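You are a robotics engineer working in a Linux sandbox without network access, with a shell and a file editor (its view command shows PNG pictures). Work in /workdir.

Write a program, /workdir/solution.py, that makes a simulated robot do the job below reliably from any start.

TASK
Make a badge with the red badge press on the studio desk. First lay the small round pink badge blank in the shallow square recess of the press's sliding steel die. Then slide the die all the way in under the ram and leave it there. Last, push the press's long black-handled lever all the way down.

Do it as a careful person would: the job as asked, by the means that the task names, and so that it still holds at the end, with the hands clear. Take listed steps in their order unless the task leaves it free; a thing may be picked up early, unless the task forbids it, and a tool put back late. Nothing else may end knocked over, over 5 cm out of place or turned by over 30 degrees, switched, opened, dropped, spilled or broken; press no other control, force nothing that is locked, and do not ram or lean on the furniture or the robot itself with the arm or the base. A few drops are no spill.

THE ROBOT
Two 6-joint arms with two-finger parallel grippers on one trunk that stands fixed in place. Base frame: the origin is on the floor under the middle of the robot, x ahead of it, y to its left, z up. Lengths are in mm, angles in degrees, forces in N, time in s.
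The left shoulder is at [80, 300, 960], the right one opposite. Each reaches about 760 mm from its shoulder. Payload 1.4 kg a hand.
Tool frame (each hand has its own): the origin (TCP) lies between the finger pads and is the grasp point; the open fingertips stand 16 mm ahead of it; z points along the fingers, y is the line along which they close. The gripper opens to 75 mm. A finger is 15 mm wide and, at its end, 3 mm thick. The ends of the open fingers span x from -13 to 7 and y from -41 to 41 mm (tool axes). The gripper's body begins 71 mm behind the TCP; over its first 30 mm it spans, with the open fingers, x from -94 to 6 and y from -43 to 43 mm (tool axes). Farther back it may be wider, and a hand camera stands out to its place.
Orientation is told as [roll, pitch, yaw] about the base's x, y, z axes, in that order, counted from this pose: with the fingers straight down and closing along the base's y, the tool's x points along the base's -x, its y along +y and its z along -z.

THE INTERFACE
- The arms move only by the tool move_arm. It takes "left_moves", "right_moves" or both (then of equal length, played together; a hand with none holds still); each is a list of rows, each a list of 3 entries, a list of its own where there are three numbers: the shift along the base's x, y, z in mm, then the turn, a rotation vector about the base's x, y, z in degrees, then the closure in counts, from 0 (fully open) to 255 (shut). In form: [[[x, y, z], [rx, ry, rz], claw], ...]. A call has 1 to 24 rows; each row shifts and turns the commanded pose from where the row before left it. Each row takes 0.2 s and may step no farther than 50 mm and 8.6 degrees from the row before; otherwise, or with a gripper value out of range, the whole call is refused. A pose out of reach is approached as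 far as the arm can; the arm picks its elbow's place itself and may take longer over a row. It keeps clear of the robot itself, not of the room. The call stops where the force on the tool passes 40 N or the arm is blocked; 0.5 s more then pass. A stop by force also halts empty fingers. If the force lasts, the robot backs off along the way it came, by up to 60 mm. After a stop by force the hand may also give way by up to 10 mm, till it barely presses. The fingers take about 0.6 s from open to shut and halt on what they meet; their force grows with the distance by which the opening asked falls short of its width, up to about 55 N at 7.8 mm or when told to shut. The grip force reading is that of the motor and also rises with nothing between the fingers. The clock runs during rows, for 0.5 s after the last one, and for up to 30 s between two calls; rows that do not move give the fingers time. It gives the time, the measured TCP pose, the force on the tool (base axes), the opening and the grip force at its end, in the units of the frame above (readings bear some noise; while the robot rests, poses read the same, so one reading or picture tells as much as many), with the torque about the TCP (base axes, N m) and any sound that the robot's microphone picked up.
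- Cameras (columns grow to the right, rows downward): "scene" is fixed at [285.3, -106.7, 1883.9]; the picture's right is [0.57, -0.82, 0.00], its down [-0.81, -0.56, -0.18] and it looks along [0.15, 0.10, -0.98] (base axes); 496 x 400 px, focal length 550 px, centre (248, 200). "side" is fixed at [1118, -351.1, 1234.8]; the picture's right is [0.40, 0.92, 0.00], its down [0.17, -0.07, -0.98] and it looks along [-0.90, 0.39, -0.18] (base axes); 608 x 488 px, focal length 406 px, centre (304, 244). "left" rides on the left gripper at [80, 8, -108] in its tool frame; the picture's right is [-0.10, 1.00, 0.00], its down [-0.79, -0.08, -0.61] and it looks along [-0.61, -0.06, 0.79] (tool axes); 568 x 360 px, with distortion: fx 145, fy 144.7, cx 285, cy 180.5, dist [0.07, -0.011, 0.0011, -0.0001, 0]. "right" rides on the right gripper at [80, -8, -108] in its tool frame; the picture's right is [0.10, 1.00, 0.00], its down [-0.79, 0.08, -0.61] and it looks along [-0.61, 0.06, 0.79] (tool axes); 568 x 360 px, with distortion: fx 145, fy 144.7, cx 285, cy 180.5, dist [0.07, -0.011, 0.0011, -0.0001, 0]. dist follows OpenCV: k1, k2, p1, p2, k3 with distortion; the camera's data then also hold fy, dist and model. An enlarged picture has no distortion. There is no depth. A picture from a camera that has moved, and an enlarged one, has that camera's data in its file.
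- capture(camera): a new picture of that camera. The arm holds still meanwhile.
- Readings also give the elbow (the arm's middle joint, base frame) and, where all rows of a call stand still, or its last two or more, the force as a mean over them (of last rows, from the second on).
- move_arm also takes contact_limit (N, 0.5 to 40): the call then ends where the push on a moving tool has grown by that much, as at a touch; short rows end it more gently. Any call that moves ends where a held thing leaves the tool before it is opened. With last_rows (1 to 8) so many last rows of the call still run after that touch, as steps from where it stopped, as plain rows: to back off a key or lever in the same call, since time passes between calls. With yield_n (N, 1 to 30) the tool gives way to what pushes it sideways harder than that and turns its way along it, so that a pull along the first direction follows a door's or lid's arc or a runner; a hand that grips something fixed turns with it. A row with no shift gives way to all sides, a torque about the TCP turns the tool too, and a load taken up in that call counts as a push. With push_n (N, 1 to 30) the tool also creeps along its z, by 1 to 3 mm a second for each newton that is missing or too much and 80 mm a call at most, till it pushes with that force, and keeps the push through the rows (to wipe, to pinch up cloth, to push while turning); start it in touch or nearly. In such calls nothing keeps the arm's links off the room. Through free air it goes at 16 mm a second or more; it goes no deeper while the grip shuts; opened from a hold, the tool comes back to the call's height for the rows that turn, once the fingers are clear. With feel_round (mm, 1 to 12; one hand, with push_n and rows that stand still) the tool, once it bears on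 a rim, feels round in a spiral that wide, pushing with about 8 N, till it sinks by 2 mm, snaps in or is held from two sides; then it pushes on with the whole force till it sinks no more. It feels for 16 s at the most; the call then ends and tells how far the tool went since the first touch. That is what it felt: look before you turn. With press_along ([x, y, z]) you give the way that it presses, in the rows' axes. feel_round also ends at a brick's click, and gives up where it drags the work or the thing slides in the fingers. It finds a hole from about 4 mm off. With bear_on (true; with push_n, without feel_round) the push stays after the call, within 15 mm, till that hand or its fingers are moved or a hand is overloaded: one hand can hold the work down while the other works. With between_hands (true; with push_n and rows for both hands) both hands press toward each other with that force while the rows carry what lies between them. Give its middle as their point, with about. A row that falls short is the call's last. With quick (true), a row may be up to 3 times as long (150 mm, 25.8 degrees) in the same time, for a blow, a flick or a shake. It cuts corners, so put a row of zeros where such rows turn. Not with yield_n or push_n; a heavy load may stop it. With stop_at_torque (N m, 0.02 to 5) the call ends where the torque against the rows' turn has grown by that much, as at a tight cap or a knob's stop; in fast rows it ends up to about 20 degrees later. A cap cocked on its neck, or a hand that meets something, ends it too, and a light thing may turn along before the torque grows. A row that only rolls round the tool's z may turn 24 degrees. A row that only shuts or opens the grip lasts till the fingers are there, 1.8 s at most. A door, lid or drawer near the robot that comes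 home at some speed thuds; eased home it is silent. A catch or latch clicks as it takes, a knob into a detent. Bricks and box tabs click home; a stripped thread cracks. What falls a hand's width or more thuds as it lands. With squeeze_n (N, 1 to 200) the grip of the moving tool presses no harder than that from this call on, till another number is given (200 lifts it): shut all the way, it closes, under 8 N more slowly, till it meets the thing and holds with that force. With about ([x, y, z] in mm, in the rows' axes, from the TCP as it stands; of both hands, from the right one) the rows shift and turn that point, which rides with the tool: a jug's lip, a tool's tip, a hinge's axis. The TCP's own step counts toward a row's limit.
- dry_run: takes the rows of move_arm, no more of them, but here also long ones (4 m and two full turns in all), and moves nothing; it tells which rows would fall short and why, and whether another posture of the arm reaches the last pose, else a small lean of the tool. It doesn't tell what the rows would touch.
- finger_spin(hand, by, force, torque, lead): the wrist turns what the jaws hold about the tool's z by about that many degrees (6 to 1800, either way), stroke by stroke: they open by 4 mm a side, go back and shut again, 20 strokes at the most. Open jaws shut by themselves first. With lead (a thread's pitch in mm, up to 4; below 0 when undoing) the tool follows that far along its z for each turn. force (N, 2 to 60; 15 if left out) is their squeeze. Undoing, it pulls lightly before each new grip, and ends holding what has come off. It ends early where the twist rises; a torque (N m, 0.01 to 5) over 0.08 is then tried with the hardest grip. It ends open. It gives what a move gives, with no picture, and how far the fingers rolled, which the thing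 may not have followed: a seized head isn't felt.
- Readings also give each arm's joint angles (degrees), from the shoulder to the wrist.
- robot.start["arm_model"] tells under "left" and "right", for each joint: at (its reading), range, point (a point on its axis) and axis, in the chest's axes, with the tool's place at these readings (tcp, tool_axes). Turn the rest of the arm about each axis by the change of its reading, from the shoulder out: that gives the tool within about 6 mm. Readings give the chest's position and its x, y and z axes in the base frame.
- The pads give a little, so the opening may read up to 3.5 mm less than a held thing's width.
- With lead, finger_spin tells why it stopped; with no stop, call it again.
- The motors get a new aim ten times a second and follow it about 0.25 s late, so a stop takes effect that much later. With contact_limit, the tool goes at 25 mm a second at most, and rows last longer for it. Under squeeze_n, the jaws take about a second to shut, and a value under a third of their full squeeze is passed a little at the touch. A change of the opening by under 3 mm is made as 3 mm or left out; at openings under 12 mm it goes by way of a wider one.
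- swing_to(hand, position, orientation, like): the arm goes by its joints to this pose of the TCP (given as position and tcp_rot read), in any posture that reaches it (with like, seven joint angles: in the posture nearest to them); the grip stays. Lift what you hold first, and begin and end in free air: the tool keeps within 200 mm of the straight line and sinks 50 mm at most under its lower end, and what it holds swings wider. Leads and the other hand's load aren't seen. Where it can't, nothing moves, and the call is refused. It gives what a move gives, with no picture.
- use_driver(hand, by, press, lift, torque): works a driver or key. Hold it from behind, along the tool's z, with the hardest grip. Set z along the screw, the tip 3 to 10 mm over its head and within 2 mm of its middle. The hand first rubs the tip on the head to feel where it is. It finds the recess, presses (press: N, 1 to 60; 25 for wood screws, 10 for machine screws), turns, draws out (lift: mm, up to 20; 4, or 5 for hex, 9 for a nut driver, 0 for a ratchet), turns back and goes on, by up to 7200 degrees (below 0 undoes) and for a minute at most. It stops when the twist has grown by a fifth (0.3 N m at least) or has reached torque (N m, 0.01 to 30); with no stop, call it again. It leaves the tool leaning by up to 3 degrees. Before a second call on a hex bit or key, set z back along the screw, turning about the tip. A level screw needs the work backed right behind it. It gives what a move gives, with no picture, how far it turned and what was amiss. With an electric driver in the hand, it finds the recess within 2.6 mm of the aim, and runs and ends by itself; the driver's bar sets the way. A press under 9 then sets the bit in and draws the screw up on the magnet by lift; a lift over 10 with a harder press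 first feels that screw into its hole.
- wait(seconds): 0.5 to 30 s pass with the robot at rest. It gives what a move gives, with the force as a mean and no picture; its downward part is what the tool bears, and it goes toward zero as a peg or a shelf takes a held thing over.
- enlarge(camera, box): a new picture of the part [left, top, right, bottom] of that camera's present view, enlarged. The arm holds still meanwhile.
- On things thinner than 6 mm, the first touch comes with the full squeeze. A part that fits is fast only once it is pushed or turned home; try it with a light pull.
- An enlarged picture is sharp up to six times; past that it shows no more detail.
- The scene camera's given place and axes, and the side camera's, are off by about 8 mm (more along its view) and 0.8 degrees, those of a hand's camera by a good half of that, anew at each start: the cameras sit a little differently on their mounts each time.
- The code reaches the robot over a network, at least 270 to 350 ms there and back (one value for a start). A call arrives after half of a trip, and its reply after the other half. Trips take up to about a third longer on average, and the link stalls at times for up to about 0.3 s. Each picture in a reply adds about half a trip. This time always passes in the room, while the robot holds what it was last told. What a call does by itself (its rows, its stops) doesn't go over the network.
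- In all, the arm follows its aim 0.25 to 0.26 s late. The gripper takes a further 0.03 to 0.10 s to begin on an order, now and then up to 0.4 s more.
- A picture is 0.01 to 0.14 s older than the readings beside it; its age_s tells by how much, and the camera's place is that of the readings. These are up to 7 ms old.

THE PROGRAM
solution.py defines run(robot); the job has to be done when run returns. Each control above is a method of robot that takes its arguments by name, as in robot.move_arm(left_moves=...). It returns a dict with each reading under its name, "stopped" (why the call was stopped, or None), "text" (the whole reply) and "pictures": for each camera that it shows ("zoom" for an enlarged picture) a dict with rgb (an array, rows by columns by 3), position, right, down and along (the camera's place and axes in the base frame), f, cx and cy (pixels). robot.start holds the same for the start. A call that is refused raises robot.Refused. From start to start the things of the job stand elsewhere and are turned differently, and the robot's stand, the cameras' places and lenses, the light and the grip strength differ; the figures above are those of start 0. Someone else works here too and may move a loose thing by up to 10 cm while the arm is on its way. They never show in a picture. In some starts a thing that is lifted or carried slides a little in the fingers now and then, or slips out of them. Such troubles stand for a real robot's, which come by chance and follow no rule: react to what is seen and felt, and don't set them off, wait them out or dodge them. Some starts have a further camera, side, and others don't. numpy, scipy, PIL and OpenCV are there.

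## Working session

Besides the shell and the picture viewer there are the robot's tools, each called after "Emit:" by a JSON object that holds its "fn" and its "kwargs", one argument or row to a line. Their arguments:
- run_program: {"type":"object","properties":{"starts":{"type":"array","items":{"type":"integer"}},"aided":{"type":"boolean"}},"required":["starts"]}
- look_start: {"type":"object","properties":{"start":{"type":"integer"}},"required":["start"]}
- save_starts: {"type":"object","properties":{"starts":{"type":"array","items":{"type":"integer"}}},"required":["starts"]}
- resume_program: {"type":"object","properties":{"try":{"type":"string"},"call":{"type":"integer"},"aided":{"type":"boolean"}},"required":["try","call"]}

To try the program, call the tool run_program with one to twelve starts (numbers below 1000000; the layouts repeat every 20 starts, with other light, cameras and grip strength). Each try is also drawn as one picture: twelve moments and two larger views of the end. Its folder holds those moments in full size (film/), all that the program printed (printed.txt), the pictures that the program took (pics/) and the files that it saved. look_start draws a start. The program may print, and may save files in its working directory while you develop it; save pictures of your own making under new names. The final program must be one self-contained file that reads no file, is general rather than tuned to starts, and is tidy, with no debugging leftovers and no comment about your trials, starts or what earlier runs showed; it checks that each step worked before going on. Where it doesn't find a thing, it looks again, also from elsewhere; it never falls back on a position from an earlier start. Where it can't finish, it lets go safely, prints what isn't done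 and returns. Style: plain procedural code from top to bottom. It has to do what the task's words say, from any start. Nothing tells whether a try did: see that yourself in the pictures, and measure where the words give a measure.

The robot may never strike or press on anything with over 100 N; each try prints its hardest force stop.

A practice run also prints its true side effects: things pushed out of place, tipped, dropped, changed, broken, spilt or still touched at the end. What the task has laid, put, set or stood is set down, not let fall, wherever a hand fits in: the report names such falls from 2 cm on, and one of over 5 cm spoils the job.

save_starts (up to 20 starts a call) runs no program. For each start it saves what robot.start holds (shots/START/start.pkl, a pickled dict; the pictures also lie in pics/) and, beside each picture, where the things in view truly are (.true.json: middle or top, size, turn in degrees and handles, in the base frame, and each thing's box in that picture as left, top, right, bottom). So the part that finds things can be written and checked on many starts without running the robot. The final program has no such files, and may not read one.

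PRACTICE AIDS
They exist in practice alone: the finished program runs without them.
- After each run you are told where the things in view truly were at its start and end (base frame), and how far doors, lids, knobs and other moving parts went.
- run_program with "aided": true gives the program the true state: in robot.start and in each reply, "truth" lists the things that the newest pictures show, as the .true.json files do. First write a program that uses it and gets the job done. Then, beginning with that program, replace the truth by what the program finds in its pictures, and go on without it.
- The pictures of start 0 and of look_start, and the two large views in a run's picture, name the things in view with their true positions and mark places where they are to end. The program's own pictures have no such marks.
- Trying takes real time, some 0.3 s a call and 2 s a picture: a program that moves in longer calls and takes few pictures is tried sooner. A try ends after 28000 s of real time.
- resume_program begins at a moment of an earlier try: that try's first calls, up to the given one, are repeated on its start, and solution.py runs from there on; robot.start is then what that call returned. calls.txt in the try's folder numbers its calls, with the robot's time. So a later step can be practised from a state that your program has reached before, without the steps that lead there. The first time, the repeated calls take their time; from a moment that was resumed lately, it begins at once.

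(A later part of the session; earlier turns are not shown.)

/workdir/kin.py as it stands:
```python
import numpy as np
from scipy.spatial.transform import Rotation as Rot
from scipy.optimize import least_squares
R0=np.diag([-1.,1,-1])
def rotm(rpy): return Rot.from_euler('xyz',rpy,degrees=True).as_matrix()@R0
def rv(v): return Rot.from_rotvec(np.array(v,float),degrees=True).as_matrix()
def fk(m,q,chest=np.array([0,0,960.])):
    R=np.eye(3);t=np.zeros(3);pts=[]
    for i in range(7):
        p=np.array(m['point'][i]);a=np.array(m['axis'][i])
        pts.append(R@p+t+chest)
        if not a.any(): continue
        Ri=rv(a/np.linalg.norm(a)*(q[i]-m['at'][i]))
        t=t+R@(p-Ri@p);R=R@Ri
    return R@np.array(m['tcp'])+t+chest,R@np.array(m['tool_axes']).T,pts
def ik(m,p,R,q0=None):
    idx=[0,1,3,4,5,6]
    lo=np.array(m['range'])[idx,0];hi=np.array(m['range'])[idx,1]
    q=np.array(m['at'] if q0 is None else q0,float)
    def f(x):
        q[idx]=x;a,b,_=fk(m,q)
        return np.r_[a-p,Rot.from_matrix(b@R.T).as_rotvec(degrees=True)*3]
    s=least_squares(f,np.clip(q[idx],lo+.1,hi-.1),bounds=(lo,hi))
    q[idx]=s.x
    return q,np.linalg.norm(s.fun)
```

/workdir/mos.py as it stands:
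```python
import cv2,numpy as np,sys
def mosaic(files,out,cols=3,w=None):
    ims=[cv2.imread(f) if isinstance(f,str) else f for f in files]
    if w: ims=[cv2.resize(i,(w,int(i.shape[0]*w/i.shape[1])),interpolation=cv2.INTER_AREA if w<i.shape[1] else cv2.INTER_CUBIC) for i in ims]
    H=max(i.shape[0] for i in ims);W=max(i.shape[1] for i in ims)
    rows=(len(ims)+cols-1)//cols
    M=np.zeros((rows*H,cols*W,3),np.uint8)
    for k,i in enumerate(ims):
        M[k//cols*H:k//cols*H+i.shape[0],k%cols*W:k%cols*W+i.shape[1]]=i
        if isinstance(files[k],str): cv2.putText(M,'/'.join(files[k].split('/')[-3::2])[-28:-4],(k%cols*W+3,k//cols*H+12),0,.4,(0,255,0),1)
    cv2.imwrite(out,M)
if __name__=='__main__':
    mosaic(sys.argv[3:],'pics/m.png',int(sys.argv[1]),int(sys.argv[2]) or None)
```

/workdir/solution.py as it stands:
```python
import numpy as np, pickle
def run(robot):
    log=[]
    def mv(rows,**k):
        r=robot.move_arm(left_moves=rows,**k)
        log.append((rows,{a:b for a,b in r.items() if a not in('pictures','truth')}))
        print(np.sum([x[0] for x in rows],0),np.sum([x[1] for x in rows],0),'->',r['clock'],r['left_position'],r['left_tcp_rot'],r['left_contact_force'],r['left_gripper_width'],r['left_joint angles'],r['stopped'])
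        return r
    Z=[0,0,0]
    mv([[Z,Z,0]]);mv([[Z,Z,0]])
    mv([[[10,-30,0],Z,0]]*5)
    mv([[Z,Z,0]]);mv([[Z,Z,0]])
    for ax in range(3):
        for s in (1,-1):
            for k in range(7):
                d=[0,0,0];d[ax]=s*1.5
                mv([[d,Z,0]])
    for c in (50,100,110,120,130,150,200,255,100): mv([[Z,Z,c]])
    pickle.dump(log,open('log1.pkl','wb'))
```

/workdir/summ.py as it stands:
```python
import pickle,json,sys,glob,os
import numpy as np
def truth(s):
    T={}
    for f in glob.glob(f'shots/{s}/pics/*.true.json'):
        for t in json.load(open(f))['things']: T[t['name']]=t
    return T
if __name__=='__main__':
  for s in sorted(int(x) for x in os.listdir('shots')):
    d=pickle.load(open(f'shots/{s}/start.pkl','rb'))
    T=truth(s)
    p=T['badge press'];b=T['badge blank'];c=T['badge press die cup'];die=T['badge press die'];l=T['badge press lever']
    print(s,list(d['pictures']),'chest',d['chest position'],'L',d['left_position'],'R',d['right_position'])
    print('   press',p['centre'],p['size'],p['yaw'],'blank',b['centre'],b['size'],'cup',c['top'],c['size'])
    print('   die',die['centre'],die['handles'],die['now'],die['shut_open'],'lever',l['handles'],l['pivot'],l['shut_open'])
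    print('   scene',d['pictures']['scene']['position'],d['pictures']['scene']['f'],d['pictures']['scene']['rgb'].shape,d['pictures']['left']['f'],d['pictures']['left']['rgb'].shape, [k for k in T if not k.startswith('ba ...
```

```bash
cd /workdir; head -42 runs/003_start0/printed.txt | cut -d'>' -f2 | cut -c1-75 | paste - <(head -42 runs/003_start0/printed.txt | cut -d'[' -f2); ls runs/003_start0; ls
```

```text
 0.9 [396.7, 299.2, 885.3] [0.3, 0.1, -0.7] [0.0, 0.3, 0.2] 74.9 [0.4, 26.7	0 0 0] 
 1.9 [396.7, 299.2, 885.3] [0.3, 0.1, -0.7] [-0.8, 0.5, -0.4] 74.9 [0.4, 26	0 0 0] 
 3.7 [446.3, 149.8, 887.7] [0.0, -0.3, -0.9] [-9.0, 3.5, -1.9] 74.9 [19.4, 	  50 -150    0] 
 4.7 [446.4, 149.5, 887.8] [-0.1, -0.3, -1.0] [-6.7, 2.3, -0.9] 74.9 [19.4,	0 0 0] 
 5.7 [446.5, 149.4, 887.8] [-0.1, -0.3, -1.0] [-6.2, 3.0, -1.2] 74.9 [19.4,	0 0 0] 
 6.8 [448.0, 149.0, 887.6] [-0.1, -0.3, -0.9] [-4.7, 2.6, -1.0] 74.9 [19.4,	1.5 0.  0. ] 
 7.8 [450.1, 148.6, 888.2] [0.0, -0.3, -0.9] [-5.8, 2.6, -0.7] 74.9 [19.3, 	1.5 0.  0. ] 
 8.8 [450.6, 148.6, 887.9] [0.0, -0.3, -0.9] [-5.7, 2.3, -1.1] 74.9 [19.3, 	1.5 0.  0. ] 
 9.9 [451.3, 148.3, 887.9] [0.0, -0.2, -0.9] [-10.6, 3.3, -2.2] 74.9 [19.3,	1.5 0.  0. ] 
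 10.9 [452.9, 148.3, 888.2] [0.0, -0.3, -0.8] [-5.5, 2.5, -0.8] 74.9 [19.2,	1.5 0.  0. ] 
 11.9 [455.0, 147.9, 888.3] [0.0, -0.3, -0.8] [-5.8, 1.7, -1.4] 74.9 [19.2,	1.5 0.  0. ] 
 12.9 [456.3, 147.6, 888.1] [0.0, -0.3, -0.8] [-5.3, 0.8, -1.3] 74.9 [19.2,	1.5 0.  0. ] 
 13.9 [456.4, 147.6, 888.1] [-0.1, -0.3, -0.8] [-6.1, 1.9, -1.1] 74.9 [19.2	-1.5  0.   0. ] 
 15.0 [455.3, 147.9, 887.0] [0.0, -0.1, -0.8] [2.4, -0.4, 1.0] 74.9 [19.2, 	-1.5  0.   0. ] 
 16.0 [453.3, 148.0, 884.7] [0.1, 0.2, -0.8] [3.5, -0.7, 0.4] 74.9 [19.2, 4	-1.5  0.   0. ] 
 17.0 [450.9, 148.2, 882.1] [0.3, 0.6, -0.9] [10.0, -3.6, -0.3] 74.9 [19.4,	-1.5  0.   0. ] 
 18.0 [449.4, 149.3, 880.1] [0.4, 0.9, -0.8] [5.6, -1.8, -0.1] 74.9 [19.3, 	-1.5  0.   0. ] 
 19.0 [448.3, 149.3, 880.5] [0.4, 0.9, -0.9] [6.3, -1.3, -0.2] 74.9 [19.3, 	-1.5  0.   0. ] 
 20.0 [446.1, 149.5, 880.1] [0.4, 0.9, -0.9] [4.4, -1.4, -0.7] 74.9 [19.4, 	-1.5  0.   0. ] 
 21.1 [446.3, 151.1, 879.8] [0.3, 0.8, -0.8] [8.8, -3.7, 0.9] 74.9 [19.2, 4	0.  1.5 0. ] 
 22.1 [445.9, 151.2, 880.0] [0.3, 0.8, -0.8] [5.5, -2.0, 0.2] 74.9 [19.2, 4	0.  1.5 0. ] 
 23.1 [446.0, 151.7, 880.1] [0.4, 0.9, -0.7] [1.2, -2.3, -0.4] 74.9 [19.1, 	0.  1.5 0. ] 
 24.1 [446.1, 152.2, 880.4] [0.3, 0.8, -0.6] [5.1, -2.0, 0.2] 74.9 [19.0, 4	0.  1.5 0. ] 
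 25.1 [446.3, 154.5, 879.2] [0.4, 0.9, -0.5] [0.6, -0.8, 0.6] 74.9 [18.7, 4	0.  1.5 0. ] 
 26.1 [446.5, 156.5, 879.4] [0.4, 0.8, -0.5] [4.6, -2.8, -0.3] 74.9 [18.5, 	0.  1.5 0. ] 
 27.1 [446.5, 157.5, 879.5] [0.4, 0.9, -0.5] [5.4, -2.7, 0.5] 74.9 [18.4, 4	0.  1.5 0. ] 
 28.1 [446.3, 157.0, 879.5] [0.4, 0.9, -0.5] [5.8, -2.0, 0.0] 74.9 [18.4, 4	 0.  -1.5  0. ] 
 29.1 [445.8, 156.6, 879.5] [0.4, 1.0, -0.6] [1.1, -0.9, -0.7] 74.9 [18.5, 	 0.  -1.5  0. ] 
 30.2 [445.5, 155.6, 879.6] [0.4, 0.9, -0.7] [1.8, 0.5, -1.4] 74.9 [18.7, 4	 0.  -1.5  0. ] 
 31.2 [445.4, 155.3, 879.6] [0.4, 0.9, -0.7] [2.2, 0.1, -0.3] 74.9 [18.7, 4	 0.  -1.5  0. ] 
 32.2 [445.1, 154.8, 880.3] [0.4, 0.9, -0.8] [1.2, 0.3, -1.4] 74.9 [18.8, 4	 0.  -1.5  0. ] 
 33.2 [444.6, 152.5, 880.2] [0.4, 0.9, -0.8] [-5.2, 2.5, -1.5] 74.9 [19.1, 	 0.  -1.5  0. ] 
 34.2 [446.4, 150.9, 882.4] [0.2, 0.5, -0.8] [3.3, -0.2, -1.9] 74.9 [19.2, 	 0.  -1.5  0. ] 
 35.2 [445.4, 151.3, 882.7] [0.3, 0.6, -0.8] [-4.0, 1.0, -2.2] 74.9 [19.2, 	0.  0.  1.5] 
 36.2 [445.3, 151.1, 883.2] [0.3, 0.7, -0.8] [-2.7, 1.4, -1.9] 74.9 [19.2, 	0.  0.  1.5] 
 37.3 [445.2, 150.9, 884.5] [0.3, 0.8, -0.8] [-2.0, 1.7, -0.5] 74.9 [19.3, 	0.  0.  1.5] 
 38.3 [444.8, 151.0, 885.0] [0.4, 0.9, -0.8] [-0.9, 0.9, -2.0] 74.9 [19.3, 	0.  0.  1.5] 
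 39.3 [446.0, 150.7, 887.8] [0.3, 0.6, -0.8] [-1.2, 0.0, -2.0] 74.9 [19.3, 	0.  0.  1.5] 
 40.3 [445.9, 150.5, 889.5] [0.3, 0.7, -0.8] [-2.3, 0.6, -1.3] 74.9 [19.3, 	0.  0.  1.5] 
 41.3 [446.5, 150.8, 891.3] [0.3, 0.6, -0.8] [-4.9, 2.5, -2.7] 74.9 [19.2, 	0.  0.  1.5] 
 42.3 [446.7, 150.4, 891.3] [0.3, 0.5, -0.8] [-0.8, 1.1, -1.0] 74.9 [19.3, 	 0.   0.  -1.5] 
 43.4 [447.3, 149.9, 891.0] [0.2, 0.3, -0.8] [0.6, 1.1, -0.3] 74.9 [19.3, 4	 0.   0.  -1.5] 
calls.txt
film
film.png
log1.pkl
pics
printed.txt
solution.py
kin.py
mos.py
pics
runs
shots
solution.py
start0
summ.py
```

```bash
cd /workdir; cat > xlib.py <<'E'
import numpy as np, pickle
from scipy.spatial.transform import Rotation as Rot
R0=np.diag([-1.,1,-1])
def rotm(rpy): return Rot.from_euler('xyz',rpy,degrees=True).as_matrix()@R0
def rv(v): return Rot.from_rotvec(np.array(v,float),degrees=True).as_matrix()
LOG=[]; S={}
def rec(kind,r,**k):
    LOG.append(dict(kind=kind,r=r,**k)); return r
def pose(): return np.array(S['r']['left_position']),rotm(S['r']['left_tcp_rot'])
def mv(robot,d,w=(0,0,0),step=30,**k):
    d=np.array(d,float);w=np.array(w,float)
    n=max(1,int(np.ceil(max(np.linalg.norm(d)/step,np.linalg.norm(w)/7))))
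    left=n
    while left:
        m=min(left,24);left-=m
        r=robot.move_arm(left_moves=[[(d/n).tolist(),(w/n).tolist(),S['c']]]*m,**k)
        S['r']=rec('move',r,d=d,w=w)
        if r['stopped']: break
    return r
def goto(robot,p,R,it=1,**k):
    for i in range(it):
        a,b=pose()
        r=mv(robot,np.array(p)-a,Rot.from_matrix(R@b.T).as_rotvec(degrees=True),**k)
    return r
def proj(p, X):
    d=np.array(X,float)-p['position']
    return np.array([p['cx']+p['f']*d@p['right']/(d@p['along']), p['cy']+p['f']*d@p['down']/(d@p['along'])])
def pdist(p,X):
    d=np.array(X,float)-p['position']
    x,y=d@p['right']/(d@p['along']),d@p['down']/(d@p['along'])
    r2=x*x+y*y
    k=1+(0.07*r2-0.011*r2*r2 if 'dist' in p else 0)
    return np.array([p['cx']+p['f']*x*k,p['cy']+p['f']*y*k])
def zoom(robot,cam,p,X,mag,tag=''):
    H,W=p['rgb'].shape[:2]
    c=pdist(p,X);w,h=W/mag/2,H/mag/2
    c=np.clip(c,[w,h],[W-w,H-h])
    return rec('zoom',robot.enlarge(camera=cam,box=[int(c[0]-w),int(c[1]-h),int(c[0]+w),int(c[1]+h)]),tag=tag,state=S['r'],cam=cam)
def cap(robot,cam,tag=''):
    return rec('cap',robot.capture(camera=cam),tag=tag,state=S['r'],cam=cam)['pictures'][cam]
def begin(robot):
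    S['r']=robot.start;S['c']=0
    T={t['name']:t for t in robot.start['truth']}
    yaw=T['badge press']['yaw']+90
    Rp=rv([0,0,yaw]);o=np.array(T['badge press']['centre']);o[2]=745
    rec('start',robot.start)
    return T,yaw,Rp,o
def brief(r=None):
    r=r or S['r']
    return ' '.join(str(r[k]) for k in('clock','left_position','left_tcp_rot','left_contact_force','left_gripper_width','left_grasp_force','stopped'))
def done(): pickle.dump(LOG,open('log.pkl','wb'))
E
cat xlib.py > solution.py; cat >> solution.py <<'E'
def run(robot):
    T,yaw,Rp,o=begin(robot)
    W=lambda u,v,z:o+Rp@np.array([u,v,z],float)
    B=np.array(T['badge blank']['centre'])
    cup=W(-80,0,40)
    zoom(robot,'scene',robot.start['pictures']['scene'],W(0,0,40),2.6)
    zoom(robot,'scene',robot.start['pictures']['scene'],cup,5)
    for u,v,z,pitch,y in [(-200,200,200,0,-40),(-200,0,200,0,0),(-200,0,120,0,0),(-180,0,220,-35,0),(-130,0,140,0,0),(-130,0,100,0,-60),(-130,0,100,0,60),(-130,0,160,0,0),(-80,130,200,-20,-70),(20,170,220,-30,-80)]:
        goto(robot,W(u,v,z),rv([0,0,yaw+y])@rv([0,pitch,0])@R0,it=2)
        p=cap(robot,'left',(u,v,z,pitch,y))
        zoom(robot,'left',p,W(-20,0,50),1.8);zoom(robot,'left',p,cup,4)
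        if S['r']['stopped']: print(u,v,z,brief())
    goto(robot,B+[0,0,200],rv([0,0,-30])@R0,it=1)
    for z in (100,60,35):
        goto(robot,B+[0,0,z],rv([0,0,-30])@R0,it=2)
        p=cap(robot,'left',z)
        zoom(robot,'left',p,B,4)
    done()
E
```

```text
(no output)
```

Emit:
{"fn": "run_program", "kwargs": {
  "starts": [0],
  "aided": true
}}

```text
start 0: the program ran to its end; ended at 50 s after 65 calls; force stops 0; side effects: badger die was not taken as far as it goes; picture: runs/004_start0/film.png
truly, at the start (base frame, mm): badge blank middle [556.0, 42.0, 747.0], turned 167.0 degrees; badge press die cup top [502.0, -78.0, 782.0], turned -135.0 degrees; badge press die middle [499.0, -75.0, 774.0], slid to 0.0 (shut 0.0, open 115.0); badge press lever middle [558.0, -133.0, 1084.0], turned to -0.0 degrees (shut 0.0, open 55.0); plectrum middle [354.0, -126.0, 746.0], turned -135.0 degrees; badge press ram middle [583.0, -159.0, 845.0], slid to 0.0 (shut 0.0, open 29.0); badge press middle [559.0, -134.0, 840.0], turned -135.0 degrees; near monitor speaker middle [799.0, 279.0, 960.0], turned -14.0 degrees; speaker wedge middle [793.0, 254.0, 781.0], turned -14.0 degrees; space bar middle [768.0, -474.0, 764.0], slid to -0.0 (shut 0.0, open 2.0); keyboard pitch wheel middle [752.0, -56.0, 804.0], turned to -0.0 degrees (shut -40.0, open 40.0); keyboard modulation wheel middle [767.0, -71.0, 804.0], turned to -0.0 degrees (shut -40.0, open 40.0); c two key middle [784.0, -93.0, 798.0], slid to -0.0 (shut 0.0, open 9.0); d two key middle [796.0, -116.0, 798.0], slid to -0.0 (shut 0.0, open 9.0)
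truly, at the end (base frame, mm): badge blank middle [556.0, 42.0, 747.0], turned 167.0 degrees; badge press die cup top [502.0, -78.0, 782.0], turned -135.0 degrees; badge press die middle [499.0, -75.0, 774.0], slid to 0.0 (shut 0.0, open 115.0); badge press lever middle [558.0, -133.0, 1084.0], turned to -0.0 degrees (shut 0.0, open 55.0); badge press ram middle [583.0, -159.0, 845.0], slid to 0.0 (shut 0.0, open 29.0); plectrum middle [354.0, -126.0, 746.0], turned -135.0 degrees; badge press middle [559.0, -134.0, 840.0], turned -135.0 degrees; keyboard pitch wheel middle [752.0, -56.0, 804.0], turned to -0.0 degrees (shut -40.0, open 40.0); keyboard modulation wheel middle [767.0, -71.0, 804.0], turned to -0.0 degrees (shut -40.0, open 40.0); c two key middle [784.0, -93.0, 798.0], slid to -0.0 (shut 0.0, open 9.0); d two key middle [796.0, -116.0, 798.0], slid to -0.0 (shut 0.0, open 9.0); c sharp two key middle [815.0, -81.0, 804.0], slid to -0.0 (shut 0.0, open 9.0); e two key middle [819.0, -129.0, 798.0], slid to -0.0 (shut 0.0, open 9.0); d sharp two key middle [832.0, -98.0, 804.0], slid to -0.0 (shut 0.0, open 9.0); f two key middle [834.0, -143.0, 798.0], slid to -0.0 (shut 0.0, open 9.0); speaker wedge middle [793.0, 254.0, 781.0], turned -14.0 degrees
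truly, parts that move: badge press die slides from 0 (shut) to 115 (open) mm: 0 at the start, 0 to 0 on the way, 0 at the end; badge press lever turns from 0 (shut) to 55 (open) degrees: -0 at the start, -0 to -0 on the way, -0 at the end; badge press ram slides from 0 (shut) to 29 (open) mm: 0 at the start, 0 to 0 on the way, 0 at the end; space bar slides from 0 (shut) to 2 (open) mm: -0 at the start, -0 to -0 on the way, -0 at the end; keyboard pitch wheel turns from -40 (shut) to 40 (open) degrees: -0 at the start, -0 to -0 on the way, -0 at the end; keyboard modulation wheel turns from -40 (shut) to 40 (open) degrees: -0 at the start, -0 to -0 on the way, -0 at the end; c two key slides from 0 (shut) to 9 (open) mm: -0 at the start, -0 to -0 on the way, -0 at the end; d two key slides from 0 (shut) to 9 (open) mm: -0 at the start, -0 to -0 on the way, -0 at the end
```

```bash
cd /workdir; python3 - <<'E'
import pickle,cv2
from mos import mosaic
L=pickle.load(open('runs/004_start0/log.pkl','rb'))
Z=[(i,l) for i,l in enumerate(L) if l['kind']=='zoom']
print([i for i,l in Z])
ims=[l['r']['pictures']['zoom']['rgb'][...,::-1].copy() for i,l in Z]
mosaic([ims[i] for i in (2,4,6,8,10,12,14,18,20,11,13,24)],'pics/m.png',3)
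E
```

```text
[1, 2, 6, 7, 11, 12, 16, 17, 21, 22, 26, 27, 31, 32, 36, 37, 41, 42, 46, 47, 51, 52, 57, 61, 65]
```

View /workdir/pics/m.png

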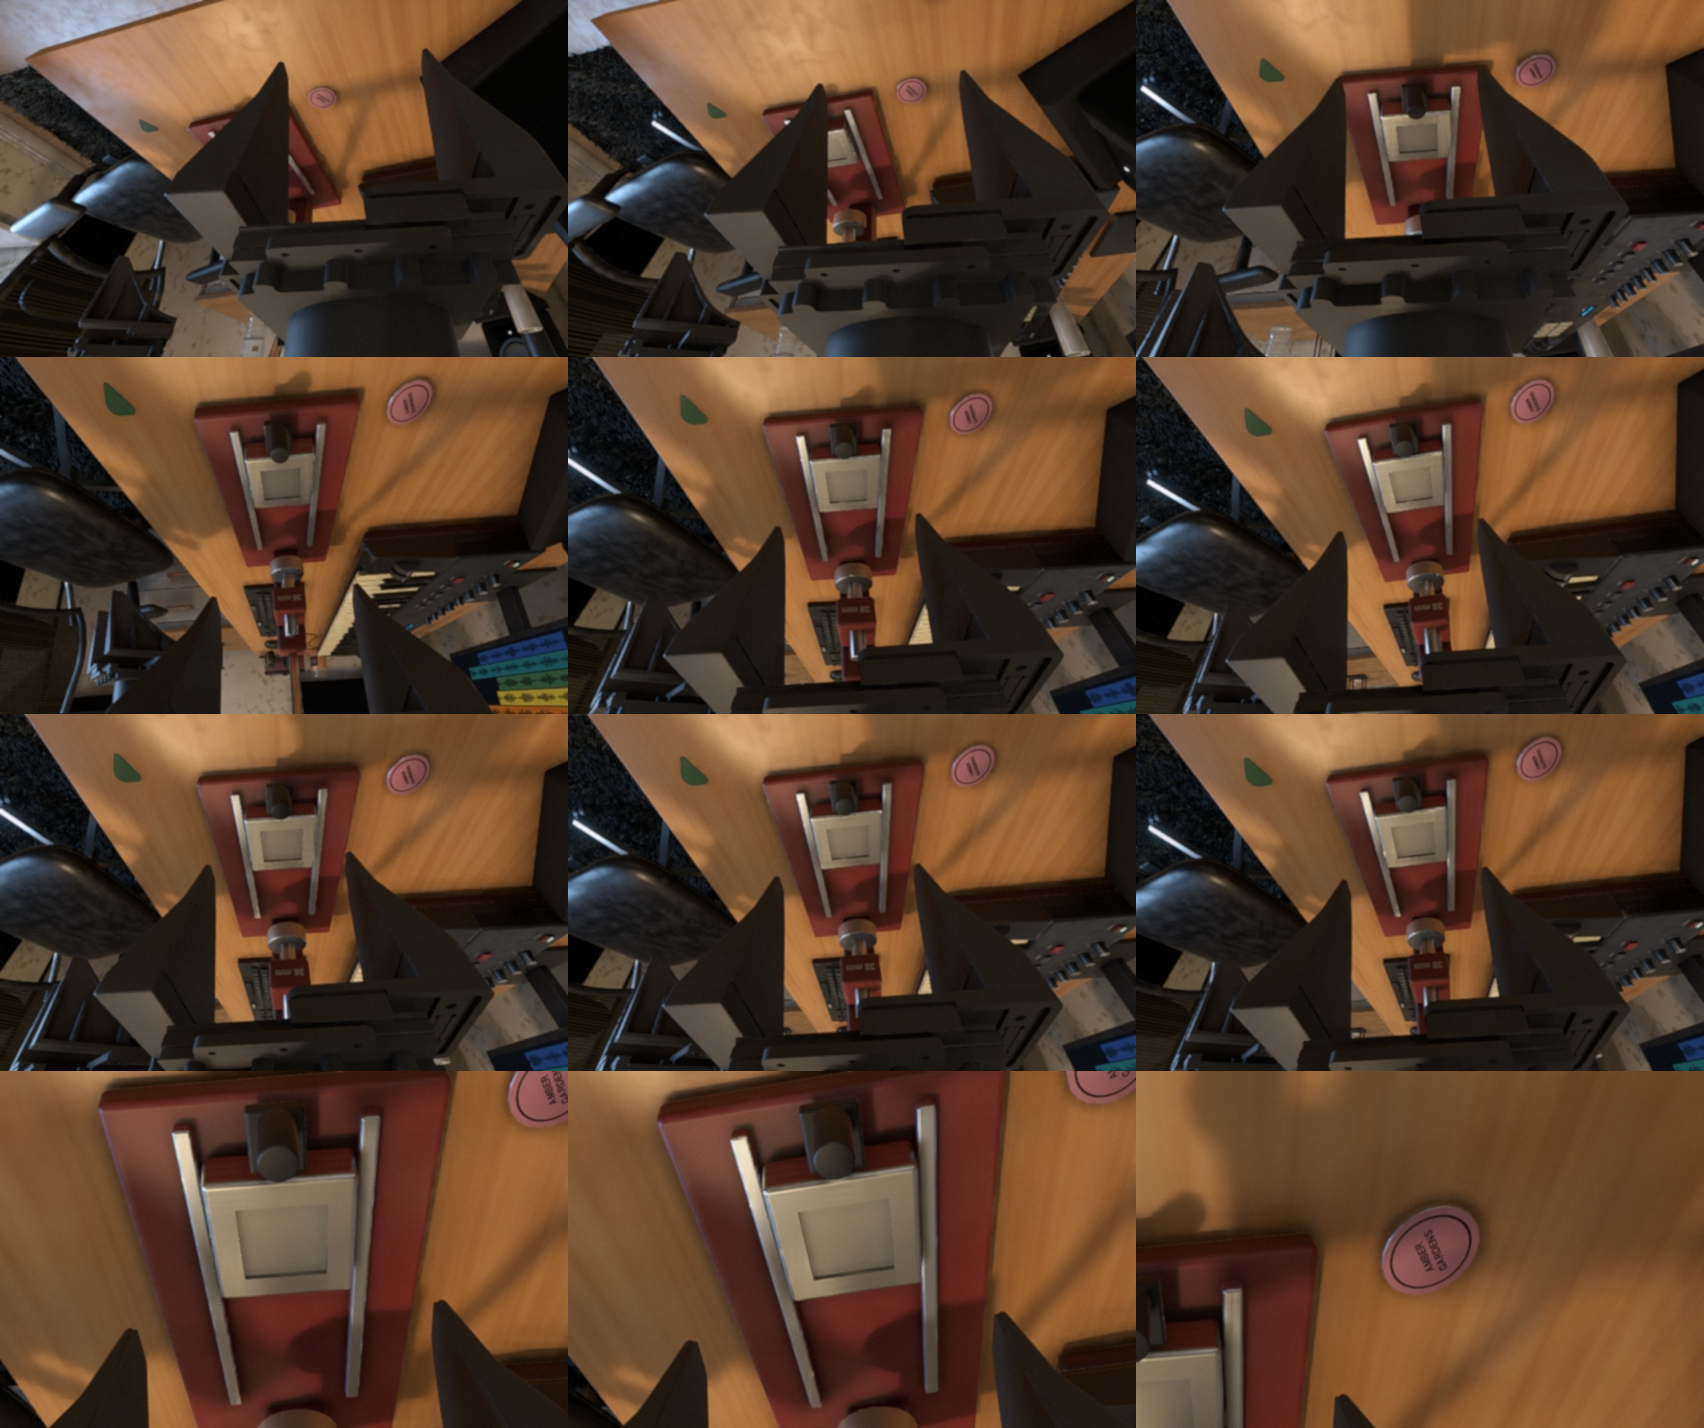

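```bash
cd /workdir; python3 - <<'E'
import pickle,numpy as np
L=pickle.load(open('runs/004_start0/log.pkl','rb'))
for i,l in enumerate(L):
    if l['kind']=='move' and i<35:
        r=l['r'];print(i,l['d'].round(),l['w'].round(),r['left_position'],r['left_tcp_rot'],r['left_contact_force'],r['left_joint angles'],r['stopped'],[ (k,v) for k,v in r.items() if k not in L[3]['r']])
print(L[23]['r']['text'])
E
```

```text
3 [ 162. -151.   60.] [ -0.   0. -84.] [501.2, 202.9, 925.8] [0.5, -0.4, -55.3] [3.9, -0.9, 1.7] [16.0, 54.9, 0.0, 36.3, 88.1, 90.2, -39.3] None []
4 [ 58. -54.  19.] [  0.   1. -30.] [502.5, 201.1, 925.3] [0.7, -0.6, -56.2] [1.3, 0.0, 0.5] [16.2, 54.9, 0.0, 36.4, 87.8, 90.1, -40.0] None []
8 [ -85. -194.   20.] [ 0.  1. 11.] [472.1, 136.8, 923.5] [-0.1, 0.2, -53.5] [-1.7, 0.9, -1.4] [24.4, 54.5, 0.0, 37.8, 87.9, 90.1, -29.1] None []
9 [ -55. -129.   22.] [-0. -0.  8.] [464.6, 120.8, 924.2] [0.0, -0.1, -52.2] [1.1, -0.6, -1.1] [26.4, 54.2, 0.0, 38.0, 87.7, 90.0, -25.8] None []
13 [ -47. -113.  -59.] [0. 0. 7.] [416.4, 5.1, 875.8] [0.3, -1.0, -45.2] [-10.2, 8.8, -1.2] [40.2, 61.3, 0.0, 35.7, 82.0, 90.3, -5.0] None []
14 [  1.   2. -11.] [0. 1. 0.] [418.3, 5.1, 866.0] [0.3, -0.3, -45.1] [-5.7, 5.1, -1.3] [40.1, 63.2, 0.0, 34.3, 82.2, 90.3, -5.0] None []
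18 [ 13. -12.  99.] [-25. -24.   0.] [432.3, -4.5, 956.1] [0.0, -33.6, -44.6] [4.3, -3.8, 0.5] [38.6, 25.4, 0.0, 82.3, 38.8, 86.7, -5.0] None []
19 [-1. -2.  9.] [-1. -1. -0.] [431.4, -6.0, 962.7] [-0.3, -34.7, -44.7] [1.8, -1.5, 0.0] [38.7, 24.4, 0.0, 82.7, 38.3, 86.2, -5.0] None []
23 [ 36. -36. -78.] [25. 24. -0.] [450.2, -24.7, 915.7] [-0.4, -13.2, -44.9] [2.6, -0.5, 0.4] [39.6, 65.5, 0.0, 17.3, 84.0, 88.4, -5.1] None []
24 [ 17. -17. -31.] [10.  9. -0.] [452.7, -26.7, 916.9] [-0.3, -14.0, -44.9] [3.0, -1.3, 0.1] [39.7, 65.4, 0.0, 17.3, 83.4, 88.4, -5.1] None []
28 [ 14. -15. -72.] [ 14.   4. -60.] [452.1, -26.3, 919.1] [-0.1, -14.1, -46.0] [-2.0, 3.0, 0.9] [39.8, 65.1, 0.0, 17.3, 83.6, 88.4, -6.1] None []
29 [ 15. -16. -74.] [ 14.   4. -59.] [452.7, -26.7, 920.4] [0.7, -14.3, -49.7] [-2.8, 3.8, 0.6] [40.0, 65.1, 0.0, 17.1, 83.6, 88.3, -9.4] None []
33 [ 14. -15. -75.] [ 4. 15. 64.] [450.3, -26.0, 906.9] [-0.1, -12.5, -46.9] [2.2, -1.8, -1.5] [39.9, 66.8, 0.0, 16.7, 84.0, 88.4, -6.8] None []
34 [ 17. -16. -62.] [ 4. 13. 62.] [448.9, -25.6, 899.1] [-0.5, -11.6, -44.2] [2.3, -1.8, -0.1] [39.9, 66.7, 0.0, 18.9, 82.9, 88.6, -4.2] None []
clock: 19.9
left_position: [450.2, -24.7, 915.7]
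left_tcp_rot: [-0.4, -13.2, -44.9]
left_contact_force: [2.6, -0.5, 0.4]
left_ft_torque: [0.01, 0.09, 0.0]
left_gripper_width: 74.9
left_grasp_force: 0.0
left_joint angles: [39.6, 65.5, 0.0, 17.3, 84.0, 88.4, -5.1]
left_elbow: [260.0, 134.1, 1070.1]
left hand out of reach, approached as far as the arm can: row 4 (row 4: the arm can't take that pose from this posture; short by 18.0 mm and 7.0 degrees)
right_position: [397.5, -297.7, 884.0]
right_tcp_rot: [0.3, 0.0, 0.5]
right_contact_force: [-1.0, -0.3, 0.2]
right_ft_torque: [-0.03, 0.0, -0.03]
right_gripper_width: 74.9
right_grasp_force: 0.0
right_joint angles: [0.2, 26.8, 0.0, 93.3, 59.9, 89.7, -0.2]
right_elbow: [199.1, -299.1, 1195.9]
left joints allow a turn about the tool's z of: [110.0, -120.0]
chest position: [-0.0, -0.1, 960.0]
chest axes: [[1.0, 0.0, 0.0], [0.0, 1.0, 0.0], [0.0, 0.0, 1.0]]
```

```bash
cd /workdir; python3 - <<'E'
import pickle,numpy as np
from kin import *
L=pickle.load(open('runs/004_start0/log.pkl','rb'))
m=L[0]['r']['arm_model']['left']
e=[]
for l in L:
    if l['kind']=='move':
        r=l['r'];p,R,_=fk(m,r['left_joint angles'])
        e.append(np.r_[p-r['left_position'],Rot.from_matrix(R@rotm(r['left_tcp_rot']).T).as_rotvec(degrees=True)])
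print(np.abs(e).max(0).round(2))
print('min forward pitch for radial distance from (60,300)')
rs=range(300,781,30)
print('    ',' '.join('%3d'%r for r in rs))
for z in (760,780,800,830,860,900,940,1000,1060,1130,1160):
    out=[]
    for r in rs:
        ok=[]
        for pitch in range(-20,111,5):
            q,err=ik(m,np.array([60+r,300,z]),rv([0,-pitch,0])@R0)
            if err<1: ok.append(pitch);break
        out.append('%3d'%ok[0] if ok else '  -')
    print('%4d'%z,' '.join(out))
from summ import truth
for s in range(20):
    T=truth(s)
    f=lambda p,y:np.hypot(p[0]-60,p[1]-y).round()
    print(s,*[(int(f(p,300)),int(f(p,-300))) for p in(T['badge blank']['centre'],T['badge press die cup']['top'],T['badge press lever']['handles'][0])],end=' | ')
E
```

```text
[0.73 0.54 0.53 0.09 0.09 0.11]
min forward pitch for radial distance from (60,300)
     300 330 360 390 420 450 480 510 540 570 600 630 660 690 720 750 780
 760 -20 -20 -20 -20 -15 -10   0   5  15  20  30  35  45  50  60  80   -
 780 -20 -20 -20 -20 -15  -5   0   5  15  20  30  35  45  50  60  75   -
 800 -20 -20 -20 -20 -15  -5   0  10  15  20  30  35  45  50  60  75   -
 830 -20 -20 -20 -15 -10  -5   0  10  15  25  30  35  45  50  60  75   -
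 860 -20 -20 -20 -15 -10   0   5  10  20  25  30  40  45  55  60  75   -
 900 -20 -20 -15 -10  -5   0   5  15  20  30  35  40  50  55  65  75   -
 940 -15 -10 -10  -5   0   5  10  20  25  30  40  45  50  60  65  75  95
1000  -5   0   5   5  10  15  20  25  30  40  45  50  55  65  70  80 105
1060  10  10  15  15  20  25  30  35  40  45  50  55  65  70  80  90   -
1130  25  25  30  30  35  35  40  45  50  55  60  65  75  80  90 100   -
1160  30  30  35  35  40  40  45  50  55  60  65  70  80  85  95 110   -
0 (559, 602) (582, 495) (631, 512) | 1 (394, 597) (532, 482) (582, 495) | 2 (370, 811) (300, 671) (350, 695) | 3 (528, 592) (582, 495) (631, 512) | 4 (490, 614) (631, 512) (681, 535) | 5 (511, 665) (582, 495) (631, 512) | 6 (564, 652) (631, 512) (681, 535) | 7 (533, 640) (580, 448) (629, 467) | 8 (517, 496) (629, 467) (680, 491) | 9 (504, 580) (629, 467) (680, 491) | 10 (420, 569) (582, 495) (631, 512) | 11 (580, 744) (637, 559) (686, 579) | 12 (582, 588) (580, 448) (629, 467) | 13 (546, 658) (582, 495) (631, 512) | 14 (408, 585) (532, 482) (582, 495) | 15 (582, 722) (637, 559) (686, 579) | 16 (501, 680) (582, 495) (631, 512) | 17 (574, 687) (637, 559) (686, 579) | 18 (560, 679) (637, 559) (686, 579) | 19 (466, 604) (532, 482) (582, 495) | 
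```

```bash
cd /workdir; python3 - <<'E'
s=open('xlib.py').read()
s=s.replace("def pose(): return np.array(S['r']['left_position']),rotm(S['r']['left_tcp_rot'])","def pose(h='left'): return np.array(S['r'][h+'_position']),rotm(S['r'][h+'_tcp_rot'])")
s=s.replace("step=30,**k):","step=30,h='left',**k):").replace("left_moves=[[(d/n).tolist(),(w/n).tolist(),S['c']]]*m,**k)","**{h+'_moves':[[(d/n).tolist(),(w/n).tolist(),S['c'] if h=='left' else 0]]*m},**k)")
s=s.replace("it=1,**k):","it=1,h='left',**k):").replace("a,b=pose()","a,b=pose(h)").replace("as_rotvec(degrees=True),**k)","as_rotvec(degrees=True),h=h,**k)")
s=s.replace("        if r['stopped']: break","        if 'out of reach' in r['text']: print('OOR',h,brief())\n        if r['stopped']: break")
s+='''
def lean(p,pitch,dy=0,h='left'):
    az=np.degrees(np.arctan2(p[1]-(300 if h=='left' else -300),p[0]-60))
    return rv([0,0,az+dy])@rv([0,-pitch,0])@R0
'''
open('xlib.py','w').write(s)
E
cat xlib.py > solution.py; cat >> solution.py <<'E'
def run(robot):
    T,yaw,Rp,o=begin(robot)
    W=lambda u,v,z:o+Rp@np.array([u,v,z],float)
    B=np.array(T['badge blank']['centre'])
    cup=W(-80,0,40)
    P=robot.start['pictures']
    zoom(robot,'scene',P['scene'],W(0,0,40),2.6)
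    zoom(robot,'scene',P['scene'],cup,5)
    zoom(robot,'scene',P['scene'],B,6)
    zoom(robot,'side',P['side'],robot.start['left_position']+np.array([0,0,60]),4)
    for z in (130,80,45):
        goto(robot,B+[0,0,z],lean(B,34),it=2)
        p=cap(robot,'left',('blank',z))
        zoom(robot,'left',p,B,5,('blank',z))
    for c in (0,120,255):
        S['c']=c;mv(robot,[0,0,0]);a,R=pose()
        zoom(robot,'left',p,a+R@[0,0,10],4,('tips',c))
    S['c']=120
    zoom(robot,'side',P['side'],a+np.array([0,0,60]),4)
    goto(robot,B+[0,0,130],lean(B,34))
    goto(robot,W(-200,80,150),lean(cup,35))
    for u,v,z,pitch,y in [(-150,0,150,35,0),(-90,0,120,35,0),(-90,0,85,35,-15),(-90,0,65,35,15)]:
        goto(robot,W(u,v,z),lean(cup,pitch,y),it=2)
        p=cap(robot,'left',(u,v,z,pitch,y))
        zoom(robot,'left',p,W(-20,0,50),2,('press',));zoom(robot,'left',p,cup,5,('cup',))
    zoom(robot,'scene',P['scene'],cup,3,('over',))
    zoom(robot,'side',P['side'],cup+[0,0,50],3,('over',))
    for u,v,z,pitch,y in [(-80,-200,170,30,0),(-20,-140,170,35,15),(40,-130,130,30,25)]:
        q=W(u,v,z)
        goto(robot,q,lean(q,pitch,y,'right'),it=2,h='right')
        p=cap(robot,'right',(u,v,z,pitch,y))
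        zoom(robot,'right',p,W(-50,0,80),2,('press',));zoom(robot,'right',p,cup,6,('cup',))
    done()
E
```

```text
(no output)
```

Emit:
{"fn": "run_program", "kwargs": {
  "starts": [0],
  "aided": true
}}

```text
start 0: the program ran to its end; ended at 50 s after 62 calls; force stops 0; side effects: badger die was not taken as far as it goes; picture: runs/005_start0/film.png
truly, at the start (base frame, mm): badge blank middle [556.0, 42.0, 747.0], turned 167.0 degrees; badge press die cup top [502.0, -78.0, 782.0], turned -135.0 degrees; badge press die middle [499.0, -75.0, 774.0], slid to 0.0 (shut 0.0, open 115.0); badge press lever middle [558.0, -133.0, 1084.0], turned to -0.0 degrees (shut 0.0, open 55.0); plectrum middle [354.0, -126.0, 746.0], turned -135.0 degrees; badge press ram middle [583.0, -159.0, 845.0], slid to 0.0 (shut 0.0, open 29.0); badge press middle [559.0, -134.0, 840.0], turned -135.0 degrees; near monitor speaker middle [799.0, 279.0, 960.0], turned -14.0 degrees; speaker wedge middle [793.0, 254.0, 781.0], turned -14.0 degrees; space bar middle [768.0, -474.0, 764.0], slid to -0.0 (shut 0.0, open 2.0); keyboard pitch wheel middle [752.0, -56.0, 804.0], turned to -0.0 degrees (shut -40.0, open 40.0); keyboard modulation wheel middle [767.0, -71.0, 804.0], turned to -0.0 degrees (shut -40.0, open 40.0); c two key middle [784.0, -93.0, 798.0], slid to -0.0 (shut 0.0, open 9.0); d two key middle [796.0, -116.0, 798.0], slid to -0.0 (shut 0.0, open 9.0)
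truly, at the end (base frame, mm): badge blank middle [644.0, 19.0, 747.0], turned 168.0 degrees; badge press die cup top [502.0, -78.0, 782.0], turned -135.0 degrees; badge press die middle [499.0, -75.0, 774.0], slid to 0.0 (shut 0.0, open 115.0); badge press lever middle [558.0, -133.0, 1084.0], turned to -0.0 degrees (shut 0.0, open 55.0); badge press middle [559.0, -134.0, 840.0], turned -135.0 degrees; badge press ram middle [583.0, -159.0, 845.0], slid to 0.0 (shut 0.0, open 29.0); plectrum middle [354.0, -126.0, 746.0], turned -135.0 degrees; keyboard pitch wheel middle [752.0, -56.0, 804.0], turned to -0.0 degrees (shut -40.0, open 40.0); keyboard modulation wheel middle [767.0, -71.0, 804.0], turned to -0.0 degrees (shut -40.0, open 40.0); c two key middle [784.0, -93.0, 798.0], slid to -0.0 (shut 0.0, open 9.0); d two key middle [796.0, -116.0, 798.0], slid to -0.0 (shut 0.0, open 9.0); c sharp two key middle [815.0, -81.0, 804.0], slid to -0.0 (shut 0.0, open 9.0); e two key middle [819.0, -129.0, 798.0], slid to -0.0 (shut 0.0, open 9.0); d sharp two key middle [832.0, -98.0, 804.0], slid to -0.0 (shut 0.0, open 9.0); f two key middle [834.0, -143.0, 798.0], slid to -0.0 (shut 0.0, open 9.0); g two key middle [846.0, -166.0, 798.0], slid to -0.0 (shut 0.0, open 9.0)
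truly, parts that move: badge press die slides from 0 (shut) to 115 (open) mm: 0 at the start, 0 to 0 on the way, 0 at the end; badge press lever turns from 0 (shut) to 55 (open) degrees: -0 at the start, -0 to -0 on the way, -0 at the end; badge press ram slides from 0 (shut) to 29 (open) mm: 0 at the start, 0 to 0 on the way, 0 at the end; space bar slides from 0 (shut) to 2 (open) mm: -0 at the start, -0 to -0 on the way, -0 at the end; keyboard pitch wheel turns from -40 (shut) to 40 (open) degrees: -0 at the start, -0 to -0 on the way, -0 at the end; keyboard modulation wheel turns from -40 (shut) to 40 (open) degrees: -0 at the start, -0 to -0 on the way, -0 at the end; c two key slides from 0 (shut) to 9 (open) mm: -0 at the start, -0 to -0 on the way, -0 at the end; d two key slides from 0 (shut) to 9 (open) mm: -0 at the start, -0 to -0 on the way, -0 at the end
```

```bash
cd /workdir; cat > show.py <<'E'
import pickle,cv2,sys
from mos import mosaic
L=pickle.load(open(sys.argv[1]+'/log.pkl','rb'))
Z=[(i,l) for i,l in enumerate(L) if l['kind']=='zoom']
if len(sys.argv)==2: print([(i,l['cam'],l['tag']) for i,l in Z]);sys.exit()
ims=[]
for i in map(int,sys.argv[3:]):
    im=list(L[i]['r']['pictures'].values())[0]['rgb'][...,::-1].copy()
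    if im.shape[0]>360: im=cv2.resize(im,(int(im.shape[1]*360/im.shape[0]),360),interpolation=cv2.INTER_AREA)
    cv2.putText(im,str(i),(3,14),0,.5,(0,255,0),1);ims.append(im)
mosaic(ims,'pics/m.png',int(sys.argv[2]))
E
python3 show.py runs/005_start0; cat runs/005_start0/printed.txt
```

```text
[(1, 'scene', ''), (2, 'scene', ''), (3, 'scene', ''), (4, 'side', ''), (8, 'left', ('blank', 130)), (12, 'left', ('blank', 80)), (16, 'left', ('blank', 45)), (18, 'left', ('tips', 0)), (20, 'left', ('tips', 120)), (22, 'left', ('tips', 255)), (23, 'side', ''), (29, 'left', ('press',)), (30, 'left', ('cup',)), (34, 'left', ('press',)), (35, 'left', ('cup',)), (39, 'left', ('press',)), (40, 'left', ('cup',)), (44, 'left', ('press',)), (45, 'left', ('cup',)), (46, 'scene', ('over',)), (47, 'side', ('over',)), (51, 'right', ('press',)), (52, 'right', ('cup',)), (56, 'right', ('press',)), (57, 'right', ('cup',)), (61, 'right', ('press',)), (62, 'right', ('cup',))]
```

```bash
cd /workdir; python3 show.py runs/005_start0 3 4 23 12 18 20 22 30 35 40 45 46 47 56 57 62
```

```text
(no output)
```

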